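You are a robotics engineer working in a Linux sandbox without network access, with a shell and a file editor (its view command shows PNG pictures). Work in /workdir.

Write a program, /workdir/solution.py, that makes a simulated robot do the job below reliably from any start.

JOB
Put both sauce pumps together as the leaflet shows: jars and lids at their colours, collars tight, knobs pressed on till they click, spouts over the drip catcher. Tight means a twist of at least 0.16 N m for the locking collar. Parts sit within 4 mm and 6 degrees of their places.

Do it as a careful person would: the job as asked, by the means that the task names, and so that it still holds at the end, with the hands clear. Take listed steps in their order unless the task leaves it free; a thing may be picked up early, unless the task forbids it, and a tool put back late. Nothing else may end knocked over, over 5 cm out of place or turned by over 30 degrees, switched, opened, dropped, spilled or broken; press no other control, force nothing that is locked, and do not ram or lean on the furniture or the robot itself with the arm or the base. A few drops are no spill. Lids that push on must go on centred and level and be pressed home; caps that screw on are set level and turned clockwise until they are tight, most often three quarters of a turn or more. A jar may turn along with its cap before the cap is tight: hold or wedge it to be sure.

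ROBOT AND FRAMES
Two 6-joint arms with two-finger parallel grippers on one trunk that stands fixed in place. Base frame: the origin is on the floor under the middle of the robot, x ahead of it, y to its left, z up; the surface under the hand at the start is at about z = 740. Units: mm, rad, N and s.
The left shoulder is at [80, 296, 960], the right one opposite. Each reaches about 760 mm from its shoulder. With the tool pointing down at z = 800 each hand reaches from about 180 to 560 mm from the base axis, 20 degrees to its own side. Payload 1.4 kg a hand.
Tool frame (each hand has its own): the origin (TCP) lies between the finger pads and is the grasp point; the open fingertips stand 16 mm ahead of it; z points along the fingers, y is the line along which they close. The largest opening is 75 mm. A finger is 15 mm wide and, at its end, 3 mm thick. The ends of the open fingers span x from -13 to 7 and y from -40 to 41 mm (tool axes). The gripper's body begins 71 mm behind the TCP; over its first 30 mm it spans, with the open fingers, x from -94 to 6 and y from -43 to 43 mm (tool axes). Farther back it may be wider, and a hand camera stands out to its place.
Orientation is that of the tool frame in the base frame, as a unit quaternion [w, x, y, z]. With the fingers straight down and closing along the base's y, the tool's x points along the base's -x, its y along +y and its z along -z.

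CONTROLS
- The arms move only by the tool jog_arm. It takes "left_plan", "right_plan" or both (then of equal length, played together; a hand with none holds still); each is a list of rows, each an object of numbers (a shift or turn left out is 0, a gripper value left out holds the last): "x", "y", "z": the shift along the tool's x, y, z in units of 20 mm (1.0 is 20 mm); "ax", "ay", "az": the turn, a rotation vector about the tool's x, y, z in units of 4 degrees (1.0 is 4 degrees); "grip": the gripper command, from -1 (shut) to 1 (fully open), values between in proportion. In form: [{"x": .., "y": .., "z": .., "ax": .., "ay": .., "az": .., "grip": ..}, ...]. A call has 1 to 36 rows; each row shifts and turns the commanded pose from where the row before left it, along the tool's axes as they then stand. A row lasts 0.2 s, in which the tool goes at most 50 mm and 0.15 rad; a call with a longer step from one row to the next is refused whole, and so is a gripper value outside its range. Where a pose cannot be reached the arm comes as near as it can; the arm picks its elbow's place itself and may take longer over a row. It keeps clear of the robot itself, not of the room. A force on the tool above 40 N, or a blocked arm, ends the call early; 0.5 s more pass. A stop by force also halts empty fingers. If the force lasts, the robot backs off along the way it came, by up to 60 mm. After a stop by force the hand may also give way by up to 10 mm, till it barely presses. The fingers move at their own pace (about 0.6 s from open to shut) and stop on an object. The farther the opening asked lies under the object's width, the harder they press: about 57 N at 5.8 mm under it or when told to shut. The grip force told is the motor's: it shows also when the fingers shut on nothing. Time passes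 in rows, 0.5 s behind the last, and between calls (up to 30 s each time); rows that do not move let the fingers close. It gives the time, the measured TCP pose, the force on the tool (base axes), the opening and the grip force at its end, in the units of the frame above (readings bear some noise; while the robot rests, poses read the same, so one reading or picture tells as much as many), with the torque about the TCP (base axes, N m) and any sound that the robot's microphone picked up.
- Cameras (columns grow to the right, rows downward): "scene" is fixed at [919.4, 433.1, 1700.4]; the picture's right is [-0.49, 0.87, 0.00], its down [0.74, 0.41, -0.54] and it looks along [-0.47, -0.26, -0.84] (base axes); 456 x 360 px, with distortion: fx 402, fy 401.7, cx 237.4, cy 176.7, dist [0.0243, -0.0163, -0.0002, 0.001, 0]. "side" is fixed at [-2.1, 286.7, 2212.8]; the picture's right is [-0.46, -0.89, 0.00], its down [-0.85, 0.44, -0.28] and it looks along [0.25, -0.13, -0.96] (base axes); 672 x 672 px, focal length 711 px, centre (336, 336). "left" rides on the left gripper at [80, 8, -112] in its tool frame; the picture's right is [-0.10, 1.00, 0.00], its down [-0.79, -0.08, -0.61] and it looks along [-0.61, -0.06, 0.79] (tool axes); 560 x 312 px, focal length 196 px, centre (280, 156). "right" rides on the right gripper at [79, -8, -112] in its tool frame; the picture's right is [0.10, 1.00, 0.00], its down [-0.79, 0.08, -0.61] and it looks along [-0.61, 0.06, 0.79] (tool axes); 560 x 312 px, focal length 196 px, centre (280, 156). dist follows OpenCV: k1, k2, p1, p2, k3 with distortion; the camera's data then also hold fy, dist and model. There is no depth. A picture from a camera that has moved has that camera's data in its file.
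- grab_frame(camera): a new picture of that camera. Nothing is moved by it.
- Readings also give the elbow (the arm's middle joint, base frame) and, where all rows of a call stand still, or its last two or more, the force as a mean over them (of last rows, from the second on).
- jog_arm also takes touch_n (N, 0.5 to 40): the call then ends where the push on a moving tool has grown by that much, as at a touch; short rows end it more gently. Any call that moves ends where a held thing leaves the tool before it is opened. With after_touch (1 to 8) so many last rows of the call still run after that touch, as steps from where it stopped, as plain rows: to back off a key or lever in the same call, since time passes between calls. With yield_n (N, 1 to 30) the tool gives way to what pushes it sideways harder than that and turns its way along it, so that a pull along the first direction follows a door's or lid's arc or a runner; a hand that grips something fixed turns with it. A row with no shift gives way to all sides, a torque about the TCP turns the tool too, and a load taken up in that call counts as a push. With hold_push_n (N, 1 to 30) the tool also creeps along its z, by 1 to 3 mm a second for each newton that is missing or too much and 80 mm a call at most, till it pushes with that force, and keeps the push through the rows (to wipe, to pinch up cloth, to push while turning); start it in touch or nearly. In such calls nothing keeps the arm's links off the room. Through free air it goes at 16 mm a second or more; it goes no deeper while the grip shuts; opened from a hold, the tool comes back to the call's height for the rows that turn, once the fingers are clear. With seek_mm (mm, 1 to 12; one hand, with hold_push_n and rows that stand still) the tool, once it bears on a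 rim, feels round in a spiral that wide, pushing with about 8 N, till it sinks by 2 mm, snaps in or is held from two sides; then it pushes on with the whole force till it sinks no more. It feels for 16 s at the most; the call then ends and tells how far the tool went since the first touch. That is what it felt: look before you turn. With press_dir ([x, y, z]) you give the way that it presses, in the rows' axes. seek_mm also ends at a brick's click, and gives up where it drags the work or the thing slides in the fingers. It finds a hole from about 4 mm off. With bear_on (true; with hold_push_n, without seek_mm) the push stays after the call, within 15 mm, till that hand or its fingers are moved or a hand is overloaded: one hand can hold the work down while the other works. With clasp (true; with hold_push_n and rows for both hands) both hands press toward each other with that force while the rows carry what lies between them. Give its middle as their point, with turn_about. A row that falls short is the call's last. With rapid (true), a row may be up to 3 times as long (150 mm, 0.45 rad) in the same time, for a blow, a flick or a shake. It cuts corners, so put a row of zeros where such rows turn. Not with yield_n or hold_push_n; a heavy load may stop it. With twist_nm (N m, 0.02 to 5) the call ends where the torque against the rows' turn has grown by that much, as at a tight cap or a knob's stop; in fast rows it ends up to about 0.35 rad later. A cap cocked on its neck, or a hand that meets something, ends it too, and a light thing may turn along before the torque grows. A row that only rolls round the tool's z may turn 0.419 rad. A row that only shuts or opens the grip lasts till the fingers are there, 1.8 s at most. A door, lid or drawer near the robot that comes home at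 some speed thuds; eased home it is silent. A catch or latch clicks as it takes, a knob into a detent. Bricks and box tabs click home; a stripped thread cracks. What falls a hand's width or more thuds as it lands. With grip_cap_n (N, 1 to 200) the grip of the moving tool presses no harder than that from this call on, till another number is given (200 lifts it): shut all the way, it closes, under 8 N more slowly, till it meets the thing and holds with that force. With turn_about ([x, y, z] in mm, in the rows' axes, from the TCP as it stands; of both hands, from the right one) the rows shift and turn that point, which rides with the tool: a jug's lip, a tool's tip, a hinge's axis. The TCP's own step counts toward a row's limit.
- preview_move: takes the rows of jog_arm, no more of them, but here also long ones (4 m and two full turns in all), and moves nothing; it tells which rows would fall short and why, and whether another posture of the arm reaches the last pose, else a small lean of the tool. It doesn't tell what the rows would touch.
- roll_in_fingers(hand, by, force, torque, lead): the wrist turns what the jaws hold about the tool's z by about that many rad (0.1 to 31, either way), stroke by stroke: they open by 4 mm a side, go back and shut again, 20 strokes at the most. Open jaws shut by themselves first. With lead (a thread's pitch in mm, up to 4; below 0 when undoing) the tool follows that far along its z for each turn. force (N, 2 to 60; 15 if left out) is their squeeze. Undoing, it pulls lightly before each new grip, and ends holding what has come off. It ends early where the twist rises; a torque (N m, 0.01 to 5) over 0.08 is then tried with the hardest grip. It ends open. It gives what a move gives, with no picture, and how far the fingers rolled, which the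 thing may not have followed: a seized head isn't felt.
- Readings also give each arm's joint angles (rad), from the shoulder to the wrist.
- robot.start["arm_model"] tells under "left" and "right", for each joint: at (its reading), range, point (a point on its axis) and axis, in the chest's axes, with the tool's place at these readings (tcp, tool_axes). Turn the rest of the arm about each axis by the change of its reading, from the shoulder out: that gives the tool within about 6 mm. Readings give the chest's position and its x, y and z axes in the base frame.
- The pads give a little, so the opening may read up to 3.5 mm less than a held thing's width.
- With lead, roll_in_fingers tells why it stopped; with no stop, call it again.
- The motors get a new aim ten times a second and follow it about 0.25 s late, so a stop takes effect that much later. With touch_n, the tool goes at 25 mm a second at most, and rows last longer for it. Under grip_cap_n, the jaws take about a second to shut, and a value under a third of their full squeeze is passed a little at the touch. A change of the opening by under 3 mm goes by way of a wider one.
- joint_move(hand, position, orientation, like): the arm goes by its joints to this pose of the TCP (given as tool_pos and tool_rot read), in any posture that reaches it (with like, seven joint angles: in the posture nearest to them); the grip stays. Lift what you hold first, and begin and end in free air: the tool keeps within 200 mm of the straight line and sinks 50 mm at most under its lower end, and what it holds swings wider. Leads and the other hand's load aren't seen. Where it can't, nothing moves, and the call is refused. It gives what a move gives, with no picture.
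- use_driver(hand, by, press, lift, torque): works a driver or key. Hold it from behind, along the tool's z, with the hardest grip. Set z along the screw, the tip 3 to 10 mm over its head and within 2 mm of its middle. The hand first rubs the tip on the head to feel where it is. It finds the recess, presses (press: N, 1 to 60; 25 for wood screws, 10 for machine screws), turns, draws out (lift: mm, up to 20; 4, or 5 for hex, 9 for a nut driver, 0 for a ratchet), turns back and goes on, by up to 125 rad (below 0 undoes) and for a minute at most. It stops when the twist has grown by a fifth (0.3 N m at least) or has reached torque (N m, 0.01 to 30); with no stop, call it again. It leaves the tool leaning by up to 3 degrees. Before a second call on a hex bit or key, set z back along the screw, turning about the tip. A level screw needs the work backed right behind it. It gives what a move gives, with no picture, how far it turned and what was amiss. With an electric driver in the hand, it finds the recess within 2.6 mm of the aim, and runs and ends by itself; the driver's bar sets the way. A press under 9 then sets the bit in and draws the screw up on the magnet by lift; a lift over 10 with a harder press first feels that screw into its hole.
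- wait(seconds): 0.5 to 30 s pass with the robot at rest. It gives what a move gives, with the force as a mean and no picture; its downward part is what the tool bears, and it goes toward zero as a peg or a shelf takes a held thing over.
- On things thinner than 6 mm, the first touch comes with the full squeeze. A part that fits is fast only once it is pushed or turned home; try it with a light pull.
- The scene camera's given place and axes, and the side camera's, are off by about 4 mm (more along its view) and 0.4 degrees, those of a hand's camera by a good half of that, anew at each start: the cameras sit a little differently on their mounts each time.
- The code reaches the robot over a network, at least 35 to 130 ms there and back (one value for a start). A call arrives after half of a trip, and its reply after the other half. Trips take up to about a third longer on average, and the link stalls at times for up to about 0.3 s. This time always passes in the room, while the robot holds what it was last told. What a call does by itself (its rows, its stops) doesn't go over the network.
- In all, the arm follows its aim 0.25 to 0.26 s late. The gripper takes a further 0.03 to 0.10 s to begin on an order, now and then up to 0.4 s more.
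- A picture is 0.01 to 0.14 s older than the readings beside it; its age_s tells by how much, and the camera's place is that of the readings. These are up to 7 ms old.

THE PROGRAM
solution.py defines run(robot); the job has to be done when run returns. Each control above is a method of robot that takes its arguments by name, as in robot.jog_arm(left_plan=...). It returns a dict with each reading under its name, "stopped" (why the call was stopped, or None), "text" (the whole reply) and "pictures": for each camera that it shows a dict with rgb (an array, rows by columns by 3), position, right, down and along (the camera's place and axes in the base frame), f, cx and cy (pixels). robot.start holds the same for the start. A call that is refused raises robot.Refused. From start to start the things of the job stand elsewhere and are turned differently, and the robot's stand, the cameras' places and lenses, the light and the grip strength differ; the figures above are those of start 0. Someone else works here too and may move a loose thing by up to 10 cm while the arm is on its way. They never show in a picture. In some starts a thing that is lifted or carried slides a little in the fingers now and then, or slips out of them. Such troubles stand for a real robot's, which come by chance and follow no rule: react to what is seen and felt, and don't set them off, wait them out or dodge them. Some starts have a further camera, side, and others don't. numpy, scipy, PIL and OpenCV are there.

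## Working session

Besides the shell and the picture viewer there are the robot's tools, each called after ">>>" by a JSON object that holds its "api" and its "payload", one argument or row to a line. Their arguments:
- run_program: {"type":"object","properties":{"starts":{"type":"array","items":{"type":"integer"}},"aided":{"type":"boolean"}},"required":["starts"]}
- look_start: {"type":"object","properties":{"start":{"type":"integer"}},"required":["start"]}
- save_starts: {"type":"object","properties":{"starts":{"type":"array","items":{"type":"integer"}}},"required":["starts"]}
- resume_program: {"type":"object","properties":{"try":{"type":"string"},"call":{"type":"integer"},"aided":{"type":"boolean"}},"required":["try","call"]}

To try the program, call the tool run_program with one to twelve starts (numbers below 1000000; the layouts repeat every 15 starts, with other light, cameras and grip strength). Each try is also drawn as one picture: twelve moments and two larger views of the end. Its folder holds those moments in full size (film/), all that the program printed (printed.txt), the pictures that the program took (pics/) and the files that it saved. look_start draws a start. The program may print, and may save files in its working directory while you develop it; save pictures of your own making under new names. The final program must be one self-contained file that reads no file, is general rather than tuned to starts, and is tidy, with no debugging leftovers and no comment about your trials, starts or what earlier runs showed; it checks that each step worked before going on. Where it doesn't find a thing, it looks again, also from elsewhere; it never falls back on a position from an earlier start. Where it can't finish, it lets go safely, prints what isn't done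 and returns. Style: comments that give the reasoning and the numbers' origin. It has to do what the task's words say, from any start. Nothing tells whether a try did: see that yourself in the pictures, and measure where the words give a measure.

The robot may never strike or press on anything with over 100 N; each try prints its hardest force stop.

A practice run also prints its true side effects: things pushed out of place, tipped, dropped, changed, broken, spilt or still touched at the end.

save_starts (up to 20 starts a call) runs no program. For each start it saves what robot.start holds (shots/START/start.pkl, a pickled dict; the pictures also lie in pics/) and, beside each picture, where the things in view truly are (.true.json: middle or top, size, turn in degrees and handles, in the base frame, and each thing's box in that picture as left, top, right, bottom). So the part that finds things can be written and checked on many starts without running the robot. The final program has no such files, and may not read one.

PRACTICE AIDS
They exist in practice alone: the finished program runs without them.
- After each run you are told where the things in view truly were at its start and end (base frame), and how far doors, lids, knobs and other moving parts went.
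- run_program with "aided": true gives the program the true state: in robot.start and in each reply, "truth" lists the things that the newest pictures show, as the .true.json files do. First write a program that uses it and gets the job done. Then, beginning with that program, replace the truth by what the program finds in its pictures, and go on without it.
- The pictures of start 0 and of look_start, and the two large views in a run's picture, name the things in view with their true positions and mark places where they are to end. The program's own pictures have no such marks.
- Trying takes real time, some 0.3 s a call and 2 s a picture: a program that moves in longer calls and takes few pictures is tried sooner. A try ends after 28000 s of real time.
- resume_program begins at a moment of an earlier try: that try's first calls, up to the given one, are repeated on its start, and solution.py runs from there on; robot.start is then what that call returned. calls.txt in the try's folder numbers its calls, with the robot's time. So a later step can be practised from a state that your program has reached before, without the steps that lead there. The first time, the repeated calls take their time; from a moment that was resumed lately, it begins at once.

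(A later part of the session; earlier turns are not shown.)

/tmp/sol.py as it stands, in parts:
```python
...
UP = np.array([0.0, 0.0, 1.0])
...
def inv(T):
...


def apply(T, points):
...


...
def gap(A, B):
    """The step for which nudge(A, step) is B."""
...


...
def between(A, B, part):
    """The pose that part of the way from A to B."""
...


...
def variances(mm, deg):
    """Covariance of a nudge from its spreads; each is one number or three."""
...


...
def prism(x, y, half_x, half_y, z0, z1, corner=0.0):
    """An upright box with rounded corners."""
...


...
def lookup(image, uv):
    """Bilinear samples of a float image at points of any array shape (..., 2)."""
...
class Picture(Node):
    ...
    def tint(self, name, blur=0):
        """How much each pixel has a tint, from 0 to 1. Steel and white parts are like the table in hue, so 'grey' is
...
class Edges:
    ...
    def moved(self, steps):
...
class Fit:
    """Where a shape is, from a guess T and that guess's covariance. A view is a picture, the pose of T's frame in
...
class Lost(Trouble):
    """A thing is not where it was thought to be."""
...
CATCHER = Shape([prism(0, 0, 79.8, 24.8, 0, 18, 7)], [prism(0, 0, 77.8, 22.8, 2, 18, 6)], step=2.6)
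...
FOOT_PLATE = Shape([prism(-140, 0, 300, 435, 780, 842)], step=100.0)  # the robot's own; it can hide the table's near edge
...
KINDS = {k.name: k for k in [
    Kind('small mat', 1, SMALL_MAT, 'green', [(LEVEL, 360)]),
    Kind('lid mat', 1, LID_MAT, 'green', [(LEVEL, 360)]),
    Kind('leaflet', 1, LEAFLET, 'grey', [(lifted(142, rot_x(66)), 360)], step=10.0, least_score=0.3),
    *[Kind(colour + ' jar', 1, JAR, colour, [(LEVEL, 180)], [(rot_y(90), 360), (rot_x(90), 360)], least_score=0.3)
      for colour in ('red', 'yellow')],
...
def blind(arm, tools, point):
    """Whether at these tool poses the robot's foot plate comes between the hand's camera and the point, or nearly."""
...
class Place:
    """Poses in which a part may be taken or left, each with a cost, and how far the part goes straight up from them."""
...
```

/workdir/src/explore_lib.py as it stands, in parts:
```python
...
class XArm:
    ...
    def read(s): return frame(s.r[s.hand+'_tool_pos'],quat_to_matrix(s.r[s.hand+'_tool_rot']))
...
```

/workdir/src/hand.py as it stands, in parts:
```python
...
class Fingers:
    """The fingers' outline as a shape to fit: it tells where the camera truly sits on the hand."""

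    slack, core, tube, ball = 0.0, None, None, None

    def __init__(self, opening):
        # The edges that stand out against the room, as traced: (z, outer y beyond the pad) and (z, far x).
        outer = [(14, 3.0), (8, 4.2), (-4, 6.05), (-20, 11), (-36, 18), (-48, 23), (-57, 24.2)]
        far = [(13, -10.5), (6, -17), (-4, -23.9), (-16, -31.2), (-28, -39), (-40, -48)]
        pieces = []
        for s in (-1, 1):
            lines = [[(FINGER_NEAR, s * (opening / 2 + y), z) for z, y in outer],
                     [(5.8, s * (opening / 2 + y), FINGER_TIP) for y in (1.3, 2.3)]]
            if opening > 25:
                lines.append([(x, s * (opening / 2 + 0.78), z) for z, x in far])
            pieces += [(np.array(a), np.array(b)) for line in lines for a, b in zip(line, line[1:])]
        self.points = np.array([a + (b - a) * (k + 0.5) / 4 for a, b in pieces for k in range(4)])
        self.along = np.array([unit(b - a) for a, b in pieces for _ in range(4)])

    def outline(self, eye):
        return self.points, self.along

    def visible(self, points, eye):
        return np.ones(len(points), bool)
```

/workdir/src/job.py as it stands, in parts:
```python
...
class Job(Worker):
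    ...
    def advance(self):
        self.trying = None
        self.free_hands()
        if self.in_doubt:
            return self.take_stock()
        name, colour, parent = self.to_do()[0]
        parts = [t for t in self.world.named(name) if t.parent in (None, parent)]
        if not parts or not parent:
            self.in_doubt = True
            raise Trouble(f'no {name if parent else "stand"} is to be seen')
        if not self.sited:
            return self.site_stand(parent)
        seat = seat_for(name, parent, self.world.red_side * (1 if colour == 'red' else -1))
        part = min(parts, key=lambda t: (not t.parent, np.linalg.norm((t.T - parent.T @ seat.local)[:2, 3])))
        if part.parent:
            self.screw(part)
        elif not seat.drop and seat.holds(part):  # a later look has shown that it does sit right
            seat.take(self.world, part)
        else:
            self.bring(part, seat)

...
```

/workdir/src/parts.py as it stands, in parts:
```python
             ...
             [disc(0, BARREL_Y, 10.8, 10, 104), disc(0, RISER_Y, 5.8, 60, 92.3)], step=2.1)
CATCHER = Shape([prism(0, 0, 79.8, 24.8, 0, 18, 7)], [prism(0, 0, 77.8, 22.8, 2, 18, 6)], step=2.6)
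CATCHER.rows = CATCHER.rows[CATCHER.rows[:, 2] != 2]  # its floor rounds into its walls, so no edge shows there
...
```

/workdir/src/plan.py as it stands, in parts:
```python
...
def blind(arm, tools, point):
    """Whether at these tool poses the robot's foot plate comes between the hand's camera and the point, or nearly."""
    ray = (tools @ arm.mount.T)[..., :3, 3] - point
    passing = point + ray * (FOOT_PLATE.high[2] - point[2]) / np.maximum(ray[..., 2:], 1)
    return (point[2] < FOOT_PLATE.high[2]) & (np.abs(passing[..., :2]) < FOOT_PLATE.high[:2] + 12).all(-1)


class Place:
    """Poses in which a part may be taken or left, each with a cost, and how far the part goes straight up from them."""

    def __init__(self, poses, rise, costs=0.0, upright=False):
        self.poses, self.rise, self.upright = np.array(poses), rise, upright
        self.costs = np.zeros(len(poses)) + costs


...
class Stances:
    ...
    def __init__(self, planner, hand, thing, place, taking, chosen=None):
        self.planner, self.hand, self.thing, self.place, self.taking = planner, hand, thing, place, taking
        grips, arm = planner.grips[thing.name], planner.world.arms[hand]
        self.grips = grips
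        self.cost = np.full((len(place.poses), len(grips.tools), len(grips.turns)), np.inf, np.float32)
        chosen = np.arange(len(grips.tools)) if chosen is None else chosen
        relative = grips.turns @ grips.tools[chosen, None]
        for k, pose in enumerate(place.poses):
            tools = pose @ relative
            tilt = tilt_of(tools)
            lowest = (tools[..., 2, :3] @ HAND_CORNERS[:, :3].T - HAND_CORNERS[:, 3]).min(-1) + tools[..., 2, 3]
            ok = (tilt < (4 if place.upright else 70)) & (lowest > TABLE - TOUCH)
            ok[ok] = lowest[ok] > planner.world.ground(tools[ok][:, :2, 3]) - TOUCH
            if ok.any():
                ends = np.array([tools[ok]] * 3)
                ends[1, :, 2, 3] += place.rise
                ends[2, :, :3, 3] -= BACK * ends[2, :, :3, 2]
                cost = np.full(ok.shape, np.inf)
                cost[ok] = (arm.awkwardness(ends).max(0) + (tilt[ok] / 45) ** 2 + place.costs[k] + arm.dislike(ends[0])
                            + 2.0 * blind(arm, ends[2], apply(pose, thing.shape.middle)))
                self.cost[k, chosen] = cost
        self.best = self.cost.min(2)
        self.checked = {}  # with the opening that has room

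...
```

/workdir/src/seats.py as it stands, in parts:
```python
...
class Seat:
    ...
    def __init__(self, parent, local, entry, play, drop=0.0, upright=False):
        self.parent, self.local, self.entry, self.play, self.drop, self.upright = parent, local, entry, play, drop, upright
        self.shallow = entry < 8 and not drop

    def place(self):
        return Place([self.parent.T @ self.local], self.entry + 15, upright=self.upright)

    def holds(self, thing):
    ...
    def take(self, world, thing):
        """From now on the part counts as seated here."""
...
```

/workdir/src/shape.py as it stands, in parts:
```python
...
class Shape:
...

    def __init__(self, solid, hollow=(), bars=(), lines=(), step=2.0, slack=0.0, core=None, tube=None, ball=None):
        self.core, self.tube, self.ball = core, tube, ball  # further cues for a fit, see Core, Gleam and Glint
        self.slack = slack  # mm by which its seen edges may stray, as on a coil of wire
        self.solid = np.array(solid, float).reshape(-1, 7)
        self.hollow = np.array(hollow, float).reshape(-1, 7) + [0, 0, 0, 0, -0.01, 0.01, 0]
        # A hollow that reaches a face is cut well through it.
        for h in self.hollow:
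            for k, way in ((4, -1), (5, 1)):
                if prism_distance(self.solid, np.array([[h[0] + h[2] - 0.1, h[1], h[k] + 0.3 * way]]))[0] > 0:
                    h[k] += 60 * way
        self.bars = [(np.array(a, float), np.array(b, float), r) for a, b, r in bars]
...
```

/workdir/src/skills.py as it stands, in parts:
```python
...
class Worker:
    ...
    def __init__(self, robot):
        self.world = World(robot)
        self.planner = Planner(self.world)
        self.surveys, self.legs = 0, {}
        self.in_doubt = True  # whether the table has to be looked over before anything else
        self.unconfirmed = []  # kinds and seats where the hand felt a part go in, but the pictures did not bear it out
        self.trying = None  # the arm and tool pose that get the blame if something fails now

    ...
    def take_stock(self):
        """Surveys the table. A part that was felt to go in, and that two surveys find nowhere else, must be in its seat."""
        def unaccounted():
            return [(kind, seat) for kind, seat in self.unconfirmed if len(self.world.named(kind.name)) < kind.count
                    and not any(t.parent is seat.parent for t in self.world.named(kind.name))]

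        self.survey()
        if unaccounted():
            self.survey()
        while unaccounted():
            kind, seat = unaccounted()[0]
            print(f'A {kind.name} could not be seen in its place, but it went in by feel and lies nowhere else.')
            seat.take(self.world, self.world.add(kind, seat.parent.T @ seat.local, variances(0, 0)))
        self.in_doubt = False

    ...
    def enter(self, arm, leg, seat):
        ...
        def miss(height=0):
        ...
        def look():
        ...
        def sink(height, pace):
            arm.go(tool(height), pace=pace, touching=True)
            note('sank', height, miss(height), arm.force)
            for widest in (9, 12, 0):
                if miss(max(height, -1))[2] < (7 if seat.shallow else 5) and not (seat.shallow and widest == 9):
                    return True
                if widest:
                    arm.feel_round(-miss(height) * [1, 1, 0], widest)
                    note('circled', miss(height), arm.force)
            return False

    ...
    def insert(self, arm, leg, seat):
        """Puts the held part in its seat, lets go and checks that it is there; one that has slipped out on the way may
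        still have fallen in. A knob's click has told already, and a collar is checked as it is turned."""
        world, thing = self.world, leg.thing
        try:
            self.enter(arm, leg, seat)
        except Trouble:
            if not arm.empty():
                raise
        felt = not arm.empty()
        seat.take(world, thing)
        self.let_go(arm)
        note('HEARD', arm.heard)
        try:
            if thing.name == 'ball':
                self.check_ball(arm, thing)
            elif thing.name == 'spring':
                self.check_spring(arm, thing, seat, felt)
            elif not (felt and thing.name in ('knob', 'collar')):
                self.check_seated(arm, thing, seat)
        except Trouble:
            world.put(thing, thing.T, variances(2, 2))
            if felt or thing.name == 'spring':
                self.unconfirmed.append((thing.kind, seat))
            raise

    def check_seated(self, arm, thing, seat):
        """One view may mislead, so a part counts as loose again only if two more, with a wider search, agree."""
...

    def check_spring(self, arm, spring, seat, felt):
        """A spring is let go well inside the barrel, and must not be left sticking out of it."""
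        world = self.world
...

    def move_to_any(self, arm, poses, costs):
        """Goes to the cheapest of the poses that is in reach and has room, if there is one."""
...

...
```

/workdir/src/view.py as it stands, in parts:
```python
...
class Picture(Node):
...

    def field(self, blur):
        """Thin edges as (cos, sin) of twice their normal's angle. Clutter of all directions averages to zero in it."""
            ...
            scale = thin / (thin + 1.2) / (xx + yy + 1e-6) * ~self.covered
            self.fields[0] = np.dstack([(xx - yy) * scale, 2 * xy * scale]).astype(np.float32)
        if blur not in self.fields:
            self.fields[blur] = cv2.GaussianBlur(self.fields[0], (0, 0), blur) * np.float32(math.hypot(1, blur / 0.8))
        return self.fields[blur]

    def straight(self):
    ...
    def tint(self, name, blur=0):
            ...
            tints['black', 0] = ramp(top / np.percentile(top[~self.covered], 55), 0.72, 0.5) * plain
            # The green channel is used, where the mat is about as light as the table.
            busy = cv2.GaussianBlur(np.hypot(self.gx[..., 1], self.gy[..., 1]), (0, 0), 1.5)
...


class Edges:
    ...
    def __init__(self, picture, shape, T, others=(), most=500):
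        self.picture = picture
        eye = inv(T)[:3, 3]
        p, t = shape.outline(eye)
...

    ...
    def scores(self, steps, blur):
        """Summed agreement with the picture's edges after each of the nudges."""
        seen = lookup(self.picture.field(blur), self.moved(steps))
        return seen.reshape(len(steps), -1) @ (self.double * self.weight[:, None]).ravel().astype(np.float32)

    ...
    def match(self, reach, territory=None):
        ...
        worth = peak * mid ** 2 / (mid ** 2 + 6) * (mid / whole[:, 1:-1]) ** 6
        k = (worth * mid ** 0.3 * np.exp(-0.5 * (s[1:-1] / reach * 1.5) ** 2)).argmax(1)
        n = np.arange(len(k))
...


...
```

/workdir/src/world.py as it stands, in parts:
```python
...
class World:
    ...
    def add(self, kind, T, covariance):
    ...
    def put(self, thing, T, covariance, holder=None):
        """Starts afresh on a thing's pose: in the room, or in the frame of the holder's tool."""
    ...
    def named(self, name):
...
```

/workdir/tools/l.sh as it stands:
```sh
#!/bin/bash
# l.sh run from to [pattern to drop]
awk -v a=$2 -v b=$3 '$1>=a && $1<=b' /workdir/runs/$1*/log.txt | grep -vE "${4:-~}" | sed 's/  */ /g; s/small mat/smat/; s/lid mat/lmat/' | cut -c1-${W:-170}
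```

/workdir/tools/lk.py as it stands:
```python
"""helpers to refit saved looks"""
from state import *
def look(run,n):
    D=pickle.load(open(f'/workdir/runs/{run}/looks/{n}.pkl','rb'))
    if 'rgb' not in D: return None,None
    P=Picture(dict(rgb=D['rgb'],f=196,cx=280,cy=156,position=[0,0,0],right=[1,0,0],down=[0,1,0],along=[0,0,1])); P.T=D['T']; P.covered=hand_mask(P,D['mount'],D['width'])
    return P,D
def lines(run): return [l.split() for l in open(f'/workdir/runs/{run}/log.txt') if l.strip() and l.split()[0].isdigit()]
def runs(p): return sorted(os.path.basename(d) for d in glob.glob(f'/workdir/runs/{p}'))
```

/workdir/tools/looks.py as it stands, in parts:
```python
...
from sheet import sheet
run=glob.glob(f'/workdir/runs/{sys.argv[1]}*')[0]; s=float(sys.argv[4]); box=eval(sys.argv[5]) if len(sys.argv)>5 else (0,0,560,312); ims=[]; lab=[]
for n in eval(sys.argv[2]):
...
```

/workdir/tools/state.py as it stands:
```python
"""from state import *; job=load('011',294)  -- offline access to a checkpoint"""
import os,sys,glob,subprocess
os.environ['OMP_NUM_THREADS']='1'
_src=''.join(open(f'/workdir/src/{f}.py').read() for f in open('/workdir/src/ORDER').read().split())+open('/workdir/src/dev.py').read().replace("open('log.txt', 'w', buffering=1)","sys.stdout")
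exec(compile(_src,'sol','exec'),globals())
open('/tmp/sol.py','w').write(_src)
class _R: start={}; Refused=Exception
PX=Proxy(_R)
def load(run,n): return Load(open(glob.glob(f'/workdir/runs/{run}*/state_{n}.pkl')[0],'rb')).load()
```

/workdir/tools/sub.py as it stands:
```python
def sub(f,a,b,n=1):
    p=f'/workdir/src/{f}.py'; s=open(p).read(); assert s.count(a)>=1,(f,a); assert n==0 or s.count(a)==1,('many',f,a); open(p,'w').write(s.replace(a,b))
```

```bash
cd /workdir/tools; python3 - <<'EOF'
from sub import sub
s=open('/workdir/src/skills.py').read()
a=s.index("    def check_spring("); b=s.index("    def move_to_any(")
open('/workdir/src/skills.py','w').write(s[:a]+s[b:])
sub('skills', """        still have fallen in. A knob's click has told already, and a collar is checked as it is turned.\"\"\"""",
"""        still have fallen in. A knob's click has told already, and a collar is checked as it is turned. A spring is let
        go well inside the barrel and drops out of sight; the height at which the plunger comes to rest bears it out.\"\"\"""")
sub('skills', """            elif thing.name == 'spring':
                self.check_spring(arm, thing, seat, felt)
            elif not (felt and thing.name in ('knob', 'collar')):
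                self.check_seated(arm, thing, seat)
        except Trouble:
            world.put(thing, thing.T, variances(2, 2))
            if felt or thing.name == 'spring':
                self.unconfirmed.append((thing.kind, seat))
            raise
""", """            elif thing.name == 'spring' and not felt:
                raise Lost(thing, 'the spring slipped out')
            elif not (felt and thing.name in ('spring', 'knob', 'collar')):
                self.check_seated(arm, thing, seat)
        except Trouble:
            if felt or thing.name == 'spring':
                seat.kind, seat.ruled_out = thing.kind, [t for t in world.named(thing.name) if t is not thing]
                self.unconfirmed.append(seat)
            world.put(thing, thing.T, variances(2, 2))
            raise
""")
sub('skills', "self.unconfirmed = []  # kinds and seats where the hand felt a part go in, but the pictures did not bear it out",
 "self.unconfirmed = []  # seats where the hand felt a part go in, but the pictures did not bear it out")
sub('skills', """            return [(kind, seat) for kind, seat in self.unconfirmed if len(self.world.named(kind.name)) < kind.count
                    and not any(t.parent is seat.parent for t in self.world.named(kind.name))]
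""", """            return next((seat for seat in self.unconfirmed if len(self.world.named(seat.kind.name)) < seat.kind.count
                         and not any(t.parent is seat.parent for t in self.world.named(seat.kind.name))), None)
""")
sub('skills', """        while unaccounted():
            kind, seat = unaccounted()[0]
            print(f'A {kind.name} could not be seen in its place, but it went in by feel and lies nowhere else.')
            seat.take(self.world, self.world.add(kind, seat.parent.T @ seat.local, variances(0, 0)))
""", """        for seat in iter(unaccounted, None):
            print(f'A {seat.kind.name} could not be seen in its place, but it went in by feel and lies nowhere else.')
            seat.take(self.world, self.world.add(seat.kind, seat.parent.T @ seat.local, variances(0, 0)))
""")
sub('seats', """        self.shallow = entry < 8 and not drop
""", """        self.shallow = entry < 8 and not drop
        self.kind, self.ruled_out = None, []  # while a part may or may not be in it: its kind, and the others of that kind
""")
sub('job', """        parts = [t for t in self.world.named(name) if t.parent in (None, parent)]
""", """        ruled_out = [t for seat in self.unconfirmed if seat.parent is parent for t in seat.ruled_out]
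        parts = [t for t in self.world.named(name) if t.parent in (None, parent) and t not in ruled_out]
""")
sub('skills', """                if miss(max(height, -1))[2] < (7 if seat.shallow else 5) and not (seat.shallow and widest == 9):
                    return True
""", """                left = miss(max(height, -1))
                if left[2] < 5 if not seat.shallow else widest != 9 and left[2] < 4.4 and np.abs(left[:2]).max() < 5.5:
                    return True
""")
# dark edges
sub('shape', "core=None, tube=None, ball=None):", "core=None, tube=None, ball=None, black=False):")
sub('shape', """        self.slack = slack  #""", """        self.black = black  # only edges next to something black are its own
        self.slack = slack  #""")
sub('hand', "slack, core, tube, ball = 0.0, None, None, None", "slack, core, tube, ball, black = 0.0, None, None, None, False")
sub('view', "    def field(self, blur):", "    def field(self, blur, black=False):")
sub('view', """            self.fields[0] = np.dstack([(xx - yy) * scale, 2 * xy * scale]).astype(np.float32)
        if blur not in self.fields:
            self.fields[blur] = cv2.GaussianBlur(self.fields[0], (0, 0), blur) * np.float32(math.hypot(1, blur / 0.8))
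        return self.fields[blur]
""", """            self.fields[0, False] = np.dstack([(xx - yy) * scale, 2 * xy * scale]).astype(np.float32)
        if (blur, black) not in self.fields:
            field = self.fields[0, False] * (self.tint('by black')[..., None] if black else 1)
            self.fields[blur, black] = cv2.GaussianBlur(field, (0, 0), blur) * np.float32(math.hypot(1, blur / 0.8))
        return self.fields[blur, black]
""")
sub('view', """            # The green channel is used""", """            tints['by black', 0] = cv2.dilate(tints['black', 0], np.ones((5, 5)))
            # The green channel is used""")
sub('view', """        self.picture = picture
        eye = inv(T)[:3, 3]""", """        self.picture, self.black = picture, shape.black
        eye = inv(T)[:3, 3]""")
sub('view', "seen = lookup(self.picture.field(blur), self.moved(steps))", "seen = lookup(self.picture.field(blur, self.black), self.moved(steps))")
sub('view', """        k = (worth * mid ** 0.3""", """        if self.black:
            worth *= lookup(self.picture.tint('by black'), at[:, 1:-1])
        k = (worth * mid ** 0.3""")
sub('parts', "[prism(0, 0, 77.8, 22.8, 2, 18, 6)], step=2.6)", "[prism(0, 0, 77.8, 22.8, 2, 18, 6)], step=2.6, black=True)")
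EOF
cat > /workdir/tools/cat2.py <<'EOF'
from lk import *
np.set_printoptions(precision=1, suppress=True)
for run in runs('025_*')+runs('030_*'):
    L=lines(run); out=[]
    for l in L:
        if l[2]=='fit' and any(w.startswith('catcher:') for w in l):
            n=int(l[0]); 
            try: P,D=look(run,n)
            except Exception: continue
            if P is None: continue
            T=[T for nm,T,h,f in D['things'] if nm=='catcher'][0]; held=[h for nm,T,h,f in D['things'] if nm=='catcher'][0]
            oth=[(KINDS[nm].shape,U) for nm,U,h,f in D['things'] if nm=='stand']
            r=[]
            for b in (False,True):
                CATCHER.black=b
                f=Fit([(P,np.eye(4),oth)],CATCHER,T,variances([2.5,2.5,1.0],1.5))
                r.append(f'{f.score:.2f} {gap(T,f.T)[:3]}')
            out.append(f"{n}{'h' if held else ''} "+' > '.join(r))
    print(run); print('\n'.join('   '+o for o in out[:8]))
EOF
python3 cat2.py 2>&1 | sed 's/  */ /g' | paste - - - | cut -c1-230
```

```text
025_start10	 78 0.71 [-0.5 -0. -0.3] > 0.59 [-0.5 -0.1 -0.9]	 80 0.69 [-0.2 -0.1 -1. ] > 0.59 [-0.2 -0.1 -1.1]
 87h 0.73 [ 0.3 0.1 -0.7] > 0.59 [ 0.4 -0. -0.9]	 89h 0.80 [ 0.4 -1.1 1.8] > 0.71 [ 0.2 -0.4 1. ]	 91h 0.78 [ 0.3 0. -0.7] > 0.70 [ 0.3 0. -0.7]
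 96 0.63 [ 0.3 0.2 -0.3] > 0.39 [ 0.5 1.8 -0.1]	 98 0.74 [ 0.2 0.3 -0.6] > 0.60 [ 0.1 0.4 -0.8]	 102 0.61 [-0.4 0.2 -1. ] > 0.44 [-6.1 0.2 -1.2]
025_start11	 73 0.64 [ 0.5 -0.3 -0.3] > 0.61 [ 0.5 -0.4 -0.3]	 75 0.62 [ 0.3 -1. 0.7] > 0.61 [ 0.3 -1. 0.7]
 80h 0.67 [-0.3 0.3 -0.6] > 0.67 [-0.4 0.3 -0.6]	 82h 0.69 [-0.3 0.1 -0.2] > 0.53 [-0.4 0.1 -1. ]	 84h 0.70 [-0.2 -0.1 0.4] > 0.54 [-0.5 0.2 -1. ]
 91 0.54 [-2.5 3.2 -1.2] > 0.44 [-4.8 3.1 -0.9]	025_start12	 73 0.67 [ 0.3 -0.1 -0.5] > 0.61 [ 0.3 -0.1 -0.5]
 75 0.70 [ 0.4 -0.4 -0.4] > 0.70 [ 0.4 -0.5 -0.5]	 82h 0.72 [-0.3 0.2 -0.7] > 0.69 [-0.4 0.2 -0.8]	 84h 0.71 [-0.3 0.3 -1. ] > 0.60 [-4. 0.1 -0.5]
 86h 0.71 [-0.4 0.2 -0.8] > 0.54 [-2.6 0. -0.4]	 92 0.61 [-0.3 0.1 -0.7] > 0.54 [-0.3 0. -0.7]	025_start13
 44 0.64 [ 1.8 -0.2 0.4] > 0.64 [ 1.8 -0.2 0.4]	 46 0.59 [-0.4 -0.5 -0.8] > 0.58 [-0.4 -0.5 -0.8]	 49h 0.61 [-1.4 -0.6 -1.2] > 0.62 [-2. -0.6 -1.2]
 51h 0.49 [-0.1 -0.3 -0.7] > 0.46 [ 1. -0.2 -0.4]	 69 0.07 [0.3 1.1 0.1] > 0.06 [0.7 0.9 0.1]	 150 0.41 [-3.2 -1.8 -0.9] > 0.48 [-3.5 5.4 -1.3]
 152 0.47 [ 0.8 -0.1 -0.2] > 0.47 [ 0.9 -0.1 -0.2]	 161 0.52 [ 0.6 -0.3 -0.6] > 0.56 [ 1.2 -0.2 1.1]	025_start14
 76 0.43 [ 1.5 -0.4 0.4] > 0.43 [ 1.5 -0.4 0.4]	 78 0.46 [ 1.3 -0.3 0.8] > 0.46 [ 1.4 -0.4 0.9]	 85h 0.58 [ 1.3 -0.3 -0.2] > 0.58 [ 1.3 -0.3 -0.2]
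 87h 0.62 [-0.1 -0.6 0.7] > 0.57 [ 0. -0.5 0.6]	 89h 0.65 [-0.1 -0. 0. ] > 0.60 [-0. -0.1 0.1]	 95 0.51 [ 0.5 0. -0.6] > 0.45 [ 0.5 0.1 -0.7]
025_start4	 57 0.64 [ 0.3 0.1 -0.2] > 0.63 [ 0.3 0.1 -0.2]	 59 0.67 [ 0.4 -0.1 -0.4] > 0.66 [ 0.4 -0.1 -0.4]
 62h 0.69 [-0.4 0.1 -0.6] > 0.68 [-0.4 0.1 -0.7]	 64h 0.72 [-0.4 0.2 -0.9] > 0.72 [-0.4 0.2 -0.9]	 66h 0.62 [-0.2 -2.2 0.4] > 0.72 [-0.3 0.2 -0.8]
 71 0.59 [-0.3 0. -0.6] > 0.61 [-2.6 2.3 -0.2]	 73 0.59 [ 0.3 0.1 -1.1] > 0.44 [-1.9 0.3 -1.5]	 76 0.71 [ 0.2 -0. -0.5] > 0.71 [ 0.2 -0. -0.5]
025_start8	 56 0.66 [-0.5 -0.2 0. ] > 0.60 [-0.2 0.2 0.4]	 58 0.66 [-0.1 -0.3 0.8] > 0.62 [-0. -0.2 0.6]
 63h 0.74 [-0.5 0.2 -0.5] > 0.63 [-0.5 0.1 -0.7]	 65h 0.78 [ 0.6 0. -0.6] > 0.77 [ 0.6 0. -0.6]	 67h 0.77 [-2.1 -0.5 1. ] > 0.77 [-2.1 -0.5 1. ]
 76 0.75 [-0.2 0.2 0.2] > 0.66 [ 0.1 2.2 -0.7]	 78 0.76 [ 0.8 0.6 -1.4] > 0.75 [ 0.1 0. -0.6]	025_start9
 55 0.64 [-0.1 0.6 0.6] > 0.60 [-0.6 0.4 0.4]	 57 0.68 [-0.2 0.1 -0.4] > 0.65 [-0.2 0.1 -0.5]	 62h 0.72 [ 0.5 0.1 -0. ] > 0.71 [ 0.5 0.1 -0.1]
 64h 0.83 [ 0.3 -0.7 1.7] > 0.73 [ 0.1 -0.6 1.6]	 66h 0.74 [ 0.4 -0.5 0.8] > 0.71 [ 0.3 -0.5 0.8]	 72 0.63 [ 0.3 0.1 -0.2] > 0.45 [-1.3 2. -0.6]
 74 0.78 [ 0.3 0.3 -0.7] > 0.77 [ 0.3 0.3 -0.7]	 78 0.56 [1.4 1.4 0.8] > 0.40 [-1.2 1.4 -0. ]	030_start0
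 86 0.71 [ 0.1 0.1 -0.1] > 0.70 [ 0.1 0.1 -0.1]	 88 0.70 [-0.1 -0.1 -0.2] > 0.70 [-0.1 -0.1 -0.2]	 93h 0.71 [0.1 0. 0.1] > 0.71 [0.1 0. 0.1]
 95h 0.71 [-0.1 -0.8 2.6] > 0.69 [ 0.1 -0. -0.5]	 97h 0.72 [-2.3 0. -0. ] > 0.68 [ 0. 0.1 -0.1]	 104 0.46 [ 0.7 -0.1 -0.3] > 0.57 [1.7 5.5 3. ]
030_start1	 94 0.79 [ 0. -0. 0.1] > 0.74 [ 0.1 -0. 0.1]	 96 0.82 [-0.1 -0.1 -0.4] > 0.80 [-0.1 -0.1 -0.4]
 102h 0.82 [-0. 0. -0.1] > 0.79 [-0. 0. -0.1]	 104h 0.76 [-0. 0. -0.3] > 0.61 [ 0. 0. -0.2]	 106h 0.81 [-0.3 -0.7 2.1] > 0.62 [-0. -0.6 0.7]
 111 0.74 [ 0. 0.1 -0.3] > 0.63 [-1.7 0.1 -1. ]	030_start13	 44 0.63 [ 0.1 -9. 1.1] > 0.62 [ 0.1 -8.9 1.1]
 46 0.18 [-0. -4.8 0.4] > 0.15 [-0. -5.4 0.2]	 89 0.67 [-0.4 -1. -0.4] > 0.65 [-0. -0.2 -0.2]	 91 0.56 [-0. -0.1 -0.1] > 0.56 [ 0.1 -0.1 -0.1]
 95h 0.64 [-1.6 -0.3 -0.6] > 0.63 [-1.1 -0.3 -0.6]	 97h 0.59 [-0.2 0.1 -0. ] > 0.59 [-0.2 0.1 -0.1]	 99h 0.59 [3.5 1.8 2.3] > 0.62 [3.5 1.1 1.8]
 104 0.60 [-0.1 2.4 -0.7] > 0.54 [0.2 3.1 1.5]	030_start2	 89 0.73 [ 0.1 -0.1 -0.2] > 0.70 [ 0.1 -0.1 -0.2]
 91 0.78 [ 0.1 -0. 0.3] > 0.75 [ 0.1 -0. 0.2]	 96h 0.83 [-0.1 -0. 0.1] > 0.79 [-0. -0. 0.]	 98h 0.73 [-0. -0.2 -0. ] > 0.72 [ 0.1 0.1 -0.4]
 100h 0.81 [-0. -0. -0.1] > 0.77 [-0. -0.1 -0. ]	 106 0.80 [ 0. 0.1 -0.2] > 0.75 [-0. 0.1 -0.2]	030_start4
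 59 0.63 [-0. 0.2 0.2] > 0.62 [-0. 0.2 0.1]	 61 0.70 [0.1 0.1 0.1] > 0.70 [0.1 0.1 0.1]	 65h 0.70 [-0. -0.1 0.1] > 0.69 [-0. -0.1 0.1]
 67h 0.72 [-0. 0.1 -0.2] > 0.72 [-0. 0.1 -0.2]	 69h 0.63 [-0. -2. 0.4] > 0.62 [-0. -2. 0.4]	 75 0.54 [0. 0.1 0.2] > 0.49 [1.6 7.3 2.5]
030_start7	 59 0.63 [-0.2 -0.1 0.1] > 0.61 [-0.2 -0.1 0.1]	 61 0.71 [0.1 0.1 0. ] > 0.70 [ 0.1 0.1 -0. ]
 66h 0.76 [0.1 0. 0. ] > 0.74 [ 0.1 -0. -0. ]	 68h 0.71 [ 0. -0. -0.3] > 0.67 [ 0.1 -0. -0.2]	 70h 0.67 [ 0.1 0. -0. ] > 0.55 [ 0.1 -0. -0.1]
 76 0.72 [0.2 0. 1.1] > 0.57 [ 0.1 -0. 1.1]	030_start8	 56 0.64 [ 0.2 -0.1 0.5] > 0.62 [ 0.3 -0.1 0.4]
 58 0.68 [-0.1 0.1 0.6] > 0.63 [0. 0.1 0.4]	 62h 0.76 [-0.9 0. 0.1] > 0.69 [-1. -0. 0.]	 64h 0.70 [-0.6 -0. -0. ] > 0.67 [-0.4 -0.1 -0. ]
 66h 0.73 [-0.7 -0.2 -0.4] > 0.69 [-0.6 -0.2 -0.4]	 71 0.72 [ 0.6 -0.1 -0.2] > 0.61 [ 2.5 -0.1 -0.2]	030_start9
 55 0.72 [-0.2 0.1 -0.3] > 0.67 [-0.3 0.4 -0.3]	 57 0.65 [-0.3 0.1 0.1] > 0.60 [-0.3 0. -0.1]	 61h 0.76 [ 0. 0. -0.2] > 0.68 [ 0.1 -0. -0.3]
 63h 0.79 [ 0. -0.1 -0.3] > 0.78 [ 0.1 -0.1 -0.3]	 65h 0.79 [ 0. 0.1 -0.4] > 0.79 [ 0. 0.1 -0.4]	 72 0.61 [0. 0. 0.1] > 0.52 [-0.2 -0. 0.3]
```

```bash
cd /workdir/tools; python3 - <<'EOF'
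from sub import sub
def unsub(f,a,b): sub(f,b,a)
unsub('shape', "core=None, tube=None, ball=None):", "core=None, tube=None, ball=None, black=False):")
unsub('shape', """        self.slack = slack  #""", """        self.black = black  # only edges next to something black are its own
        self.slack = slack  #""")
unsub('hand', "slack, core, tube, ball = 0.0, None, None, None", "slack, core, tube, ball, black = 0.0, None, None, None, False")
unsub('view', "    def field(self, blur):", "    def field(self, blur, black=False):")
unsub('view', """            self.fields[0] = np.dstack([(xx - yy) * scale, 2 * xy * scale]).astype(np.float32)
        if blur not in self.fields:
            self.fields[blur] = cv2.GaussianBlur(self.fields[0], (0, 0), blur) * np.float32(math.hypot(1, blur / 0.8))
        return self.fields[blur]
""", """            self.fields[0, False] = np.dstack([(xx - yy) * scale, 2 * xy * scale]).astype(np.float32)
        if (blur, black) not in self.fields:
            field = self.fields[0, False] * (self.tint('by black')[..., None] if black else 1)
            self.fields[blur, black] = cv2.GaussianBlur(field, (0, 0), blur) * np.float32(math.hypot(1, blur / 0.8))
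        return self.fields[blur, black]
""")
unsub('view', """            # The green channel is used""", """            tints['by black', 0] = cv2.dilate(tints['black', 0], np.ones((5, 5)))
            # The green channel is used""")
unsub('view', """        self.picture = picture
        eye = inv(T)[:3, 3]""", """        self.picture, self.black = picture, shape.black
        eye = inv(T)[:3, 3]""")
unsub('view', "seen = lookup(self.picture.field(blur), self.moved(steps))", "seen = lookup(self.picture.field(blur, self.black), self.moved(steps))")
unsub('view', """        k = (worth * mid ** 0.3""", """        if self.black:
            worth *= lookup(self.picture.tint('by black'), at[:, 1:-1])
        k = (worth * mid ** 0.3""")
unsub('parts', "[prism(0, 0, 77.8, 22.8, 2, 18, 6)], step=2.6)", "[prism(0, 0, 77.8, 22.8, 2, 18, 6)], step=2.6, black=True)")
EOF
cd ..; grep -n "black" src/*.py | cut -c1-120; W=190 bash tools/l.sh 030_start1 150 170 'MARK';echo; W=190 bash tools/l.sh 030_start1 236 250 'MARK'
```

```text
src/view.py:34:        # round about, so that the edges of black parts count as well.
src/view.py:75:        whatever is busy or black, and 'bright' is a narrow band that is lighter than what lies round it.
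src/view.py:84:            tints['black', 0] = ramp(top / np.percentile(top[~self.covered], 55), 0.72, 0.5) * plain
src/view.py:87:            tints['grey', 0] = np.maximum(ramp(busy, 1.3, 4) * plain, tints['black', 0])
src/view.py:88:            tints['dark', 0] = (tints['grey', 0] + tints['black', 0]) / 2  # a black top may shine
 150 249 sank -4 [0.5 1.8 2.2] [ 1.2 -0.3 3.5]
 152 251 HEARD set()
 153 251 fit smat:0.64/383/s1.6 stand:0.74/301/s0.8 yellow jar:0.63/265/s0.8
 153 251 SITS 0.63 264.59 [-0.8 0.4 -1.4][ 0.5 -0. -0.2]
 153 251 LEG body [664.7 496.8 744.5] left True False 3.70 29.60
 156 258 fit lmat:0.00/0! body:0.62/253/s1.1
 156 258 change [ 1.4 -1. -1.8][ 0. -0.1 0. ]
 157 261 at [0.9 0.8 0.1]
 158 261 fit lmat:0.00/0! body:0.72/226/s1.0
 158 261 seen [ 1.3 0.8 -0.5]
 159 262 settled [0.6 0.6 0.2]
 160 264 width 28.60 29.60 54.70
 162 265 fit lmat:0.00/0! body:0.68/208/s0.6
 162 265 in hand [0.8 0. 1.3][-0.1 0.3 0. ]
 164 270 fit lmat:0.00/0! stand:0.00/0! body:0.69/207/s1.1 red jar:0.00/0!
 165 270 fit lmat:0.00/0! stand:0.00/0!
 165 270 TROUBLE the stand was lost from sight
 168 282 down [1.4 0.4 0.7]
 150 257 fit lmat:0.68/66/s0.8 stand:0.62/232/s1.0 yellow jar:0.56/267/s0.2
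 150 257 over [ 0.2 -0.1 4.5]
 151 259 sank 33 [-0.2 0.5 -1.3] [-0.7 1.4 -0.2]
 152 260 sank 24 [ 0.1 0.5 -1.3] [-0.9 0.4 0.5]
 153 262 sank -4 [-0.4 0.2 6. ] [1.2 0.6 5.1]
 155 264 HEARD set()
 156 264 fit lmat:0.66/68/s0.6 stand:0.62/264/s0.8 yellow jar:0.70/359/s0.9
 156 264 SITS 0.70 358.62 [-0.6 -0.7 1.4][-0.5 0.5 0.2]
 156 264 LEG body [497.4 435.9 748. ] left True False 0.20 29.60
 159 273 fit lmat:0.57/223/s1.3 body:0.69/361/s0.4
 159 273 change [0.4 0.8 0.5][ 0.2 -0.3 0.1]
 160 275 at [0.9 0.7 1.9]
 161 275 fit lmat:0.56/195/s2.2 body:0.66/327/s1.3
 161 275 seen [0.8 0.7 2.2]
 162 276 settled [-0.5 -0.6 -0.8]
 163 278 width 29.40 29.60 51.00
 165 279 fit lmat:0.57/216/s1.1 body:0.66/302/s0.8
 165 279 in hand [-0.5 0. 1.2][-0.1 -0. -0.4]
 167 286 fit lmat:0.68/241/s2.0 stand:0.63/378/s1.4 body:0.63/299/s0.6 red jar:0.72/154/s0.7
 169 287 fit lmat:0.69/239/s0.6 stand:0.60/373/s0.9 body:0.62/295/s0.5 red jar:0.57/110/s2.0

 236 382 fit lmat:0.00/0! body:0.64/348/s1.5
 236 382 seen [0.4 0.6 2.4]
 240 387 settled [0.8 0.3 1.4]
 241 389 width 29.20 29.60 55.00
 243 390 fit lmat:0.00/0! body:0.66/327/s0.4
 243 390 in hand [-0.9 0. -0.4][ 0.3 -0.4 -0.4]
 245 397 fit smat:0.56/258/s1.7 stand:0.00/0! body:0.64/329/s0.7 yellow jar:0.00/0!
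 246 397 fit smat:0.54/259/s0.6 stand:0.00/0!
 246 397 TROUBLE the stand was lost from sight
 249 405 down [ 0.9 -0.1 1.2]
 236 398 width 55.10 56 50.80
 238 400 fit lmat:0.70/119/s1.5 yellow lid:0.85/249/s0.4
 238 400 in hand [2.6 0. 2.4][ 0.1 0.1 -0.1]
 240 404 fit lmat:0.59/92/s0.7 stand:0.71/443/s1.2 body:0.35/71/s0.5! yellow jar:0.66/78/s3.0 yellow lid:0.75/251/s0.4
 242 405 fit lmat:0.52/88/s1.1 stand:0.71/424/s0.7 body:0.40/66/s1.1 yellow jar:0.56/81/s0.7 yellow lid:0.76/250/s0.1
 244 408 over [ 0.4 -0.7 4.7]
 245 410 sank 13 [-0.1 -0.2 0.2] [ 0.3 -0.1 0.6]
 246 411 sank 4 [-0.3 -0. 0.4] [-0.8 0.9 0.7]
 247 412 sank -4 [-1. 0.2 3. ] [-0.8 0.1 4.1]
 249 415 HEARD set()
 250 415 fit lmat:0.66/226/s0.9 stand:0.71/458/s0.7 body:0.70/139/s1.0 yellow jar:0.55/6/s0.1! yellow lid:0.71/222/s0.7
 250 415 SITS 0.71 221.83 [-0.3 -0. -1.3][-0.1 -0.3 -0.5]
 250 415 LEG ball [182.2 -32.2 747.3] left True False 0.70 13.80
```

```bash
cd /workdir; sed -i 's#/workdir/runs/$1\*/log.txt#$(ls -d /workdir/runs/$1* | head -1)/log.txt#' tools/l.sh; sed -i "s#run=glob.glob(f'/workdir/runs/{sys.argv\[1\]}\*')\[0\]#run=sorted(glob.glob(f'/workdir/runs/{sys.argv[1]}*'))[0]#" tools/looks.py; sed -i "s#glob.glob(f'/workdir/runs/{run}\*/state_{n}.pkl')\[0\]#sorted(glob.glob(f'/workdir/runs/{run}*/state_{n}.pkl'),key=len)[0]#" tools/state.py; python3 tools/looks.py 030_start1 "[162,164,243,245]" 2 1.5
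```

```text
(no output)
```

View /workdir/view/a.png

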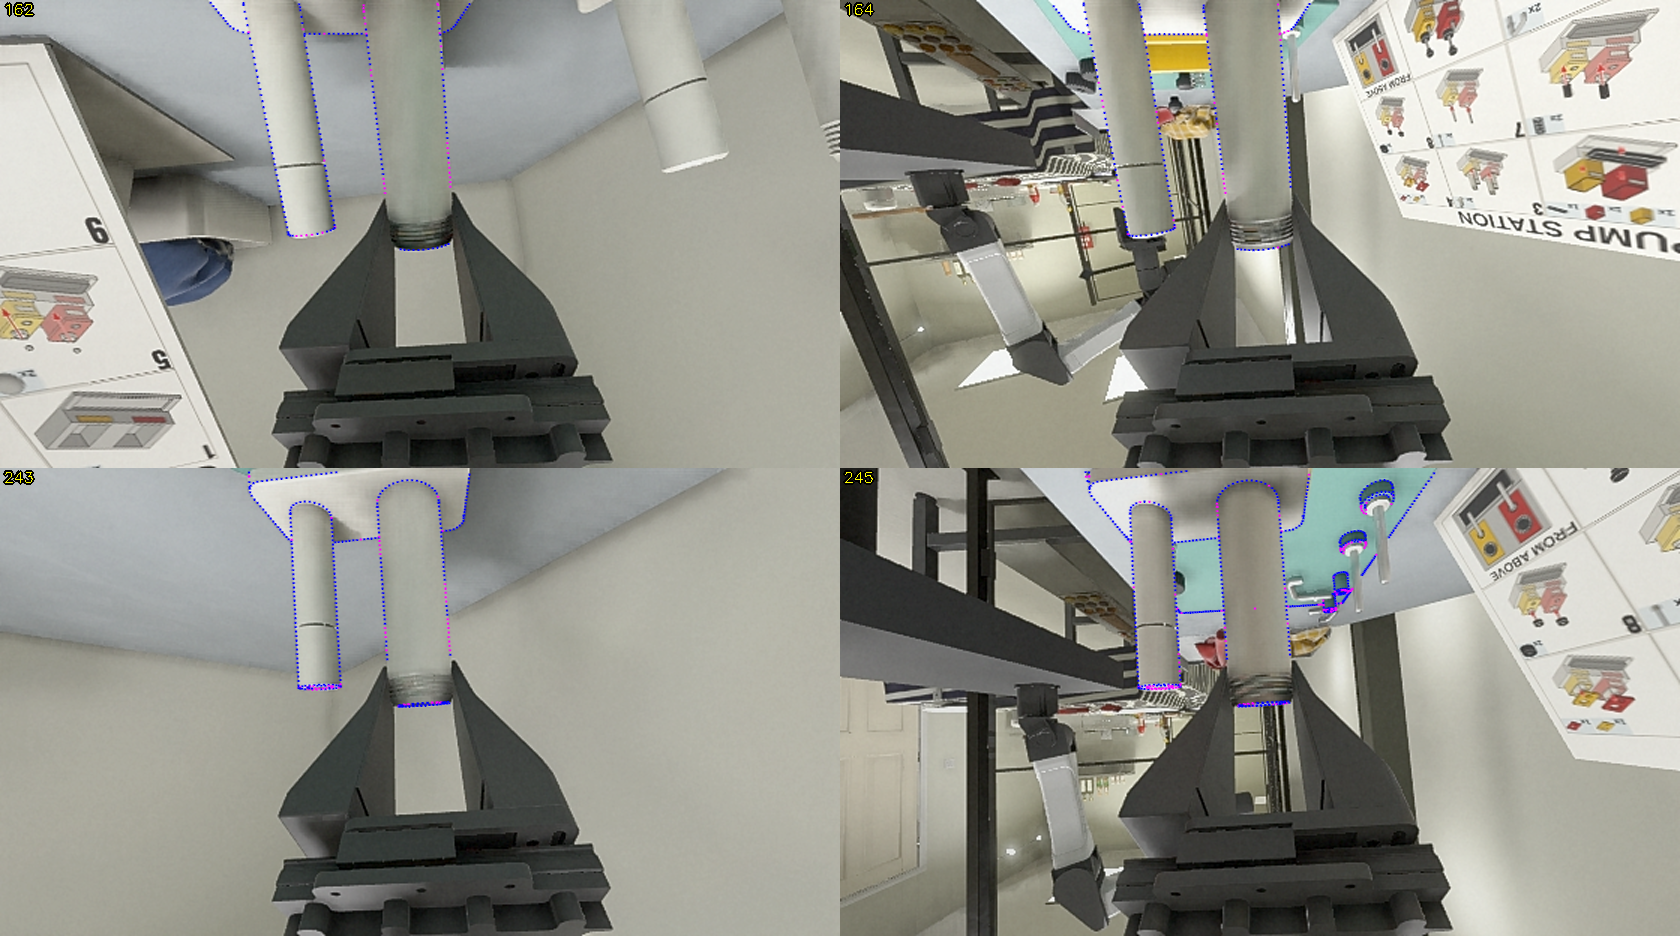

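```bash
cd /workdir/tools; python3 - <<'EOF'
from sub import sub
sub('plan', '''    """Whether at these tool poses the robot's foot plate comes between the hand's camera and the point, or nearly."""
    ray = (tools @ arm.mount.T)[..., :3, 3] - point
    passing = point + ray * (FOOT_PLATE.high[2] - point[2]) / np.maximum(ray[..., 2:], 1)
    return (point[2] < FOOT_PLATE.high[2]) & (np.abs(passing[..., :2]) < FOOT_PLATE.high[:2] + 12).all(-1)
''', '''    """Whether at these tool poses the point is at the edge of the hand camera's view, or the robot's foot plate comes between."""
    cameras = tools @ arm.mount.T
    ray = cameras[..., :3, 3] - point
    seen = np.einsum('...i,...ij->...j', -ray, cameras[..., :3, :3])
    passing = point + ray * (FOOT_PLATE.high[2] - point[2]) / np.maximum(ray[..., 2:], 1)
    return ((np.abs(seen[..., :2]) > seen[..., 2:] * [1.3, 0.68]).any(-1)
            | (point[2] < FOOT_PLATE.high[2]) & (np.abs(passing[..., :2]) < FOOT_PLATE.high[:2] + 12).all(-1))
''')
sub('plan', '''    """Poses in which a part may be taken or left, each with a cost, and how far the part goes straight up from them."""

    def __init__(self, poses, rise, costs=0.0, upright=False):
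        self.poses, self.rise, self.upright = np.array(poses), rise, upright
''', '''    """Poses in which a part may be taken or left, each with a cost, and how far the part goes straight up from them.
    From up there the hand's camera has to see the mouth of a seat."""

    def __init__(self, poses, rise, costs=0.0, upright=False, mouth=None):
        self.poses, self.rise, self.upright, self.mouth = np.array(poses), rise, upright, mouth
''')
sub('plan', '''                            + 2.0 * blind(arm, ends[2], apply(pose, thing.shape.middle)))
''', '''                            + 2.0 * blind(arm, ends[2], apply(pose, thing.shape.middle)))
                if place.mouth is not None:
                    cost[ok] += 6.0 * blind(arm, ends[1], place.mouth)
''')
sub('seats', '''        return Place([self.parent.T @ self.local], self.entry + 15, upright=self.upright)
''', '''        T = self.parent.T @ self.local
        return Place([T], self.entry + 15, upright=self.upright, mouth=T[:3, 3] + UP * self.entry)
''')
EOF
cd ..; W=190 bash tools/l.sh 030_start4 196 212 'MARK';echo; W=190 bash tools/l.sh 030_start13 120 136 'MARK'; echo;  W=190 bash tools/l.sh 030_start0 668 690 'MARK'
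```

```text
 198 332 fit lmat:0.00/0! body:0.57/336/s1.0
 198 332 change [ 0.8 -1.5 -1.3][-0.2 -0. -0.1]
 199 335 at [1.3 2.7 4.9]
 200 335 fit lmat:0.00/0! body:0.58/284/s1.0
 200 335 seen [1.1 2.2 5. ]
 204 340 settled [2.1 0.2 2. ]
 205 340 width 29.30 29.60 58.80
 207 342 fit lmat:0.00/0! body:0.58/287/s1.1
 207 342 in hand [-3.7 0.2 1.7][ 0.2 -0.3 -0.1]
 207 342 TROUBLE the left arm finds no way
 210 349 down [1.3 1.1 2.1]

 120 213 sank 24 [-0.6 0.2 -0.2] [ 0.3 -0.4 -0.4]
 121 214 sank -4 [-1.3 0.7 4.5] [-1.2 -0.6 8. ]
 123 218 HEARD set()
 124 218 fit lmat:0.71/55/s0.8 stand:0.61/451/s0.7 red jar:0.62/357/s0.9
 124 218 SITS 0.62 357.18 [-1.1 0.7 0.5][0.3 0.2 0.1]
 124 218 LEG yellow jar [303.2 639.3 740.6] left True False 1.80 53.40
 127 223 fit lmat:0.61/166/s1.9 yellow jar:0.60/326/s1.4
 127 223 change [-1.5 -0.2 0.9][ 0. -0.1 0.2]
 128 226 at [0.7 0.4 1.1]
 129 226 fit lmat:0.63/128/s1.2 yellow jar:0.57/249/s1.6
 129 226 seen [1.1 0.6 0.6]
 129 226 settled [1.1 0.6 0.6]
 130 228 width 53.50 53.40 51.00
 132 229 fit lmat:0.62/143/s0.8 yellow jar:0.64/222/s1.6
 132 229 in hand [-1.9 0.4 0.8][ 0.5 -0.1 0.5]
 132 229 TROUBLE the left arm finds no way
 135 237 down [0.8 2.9 0.8]

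 669 1089 fit smat:0.61/283/s2.4 spout:0.65/352/s0.9
 669 1089 change [-1. -0. -0.3][ 1. -0.1 -1.8]
 670 1092 at [2.1 2. 1.2]
 671 1092 fit smat:0.51/165/s1.1 spout:0.66/344/s1.1
 671 1092 seen [2.1 2.2 1. ]
 675 1096 settled [1.7 0.6 1. ]
 676 1097 width 9.80 10.80 56.90
 678 1099 fit smat:0.58/213/s1.4 spout:0.66/322/s1.2
 678 1099 in hand [-0.5 -0.1 -1.3][ 0.5 -1. -0.7]
 680 1104 fit smat:0.60/295/s1.6 spout:0.64/317/s1.2
 681 1105 TROUBLE the spout was not passed over: the left arm finds no way
 685 1113 down [-1. 0.2 -1.7]
 688 1116 fit smat:0.57/136/s1.4 spout:0.56/351/s1.0
 688 1116 LEG spout [ 328.5 -246.2 757.6] right False True 3.90 10.80
```

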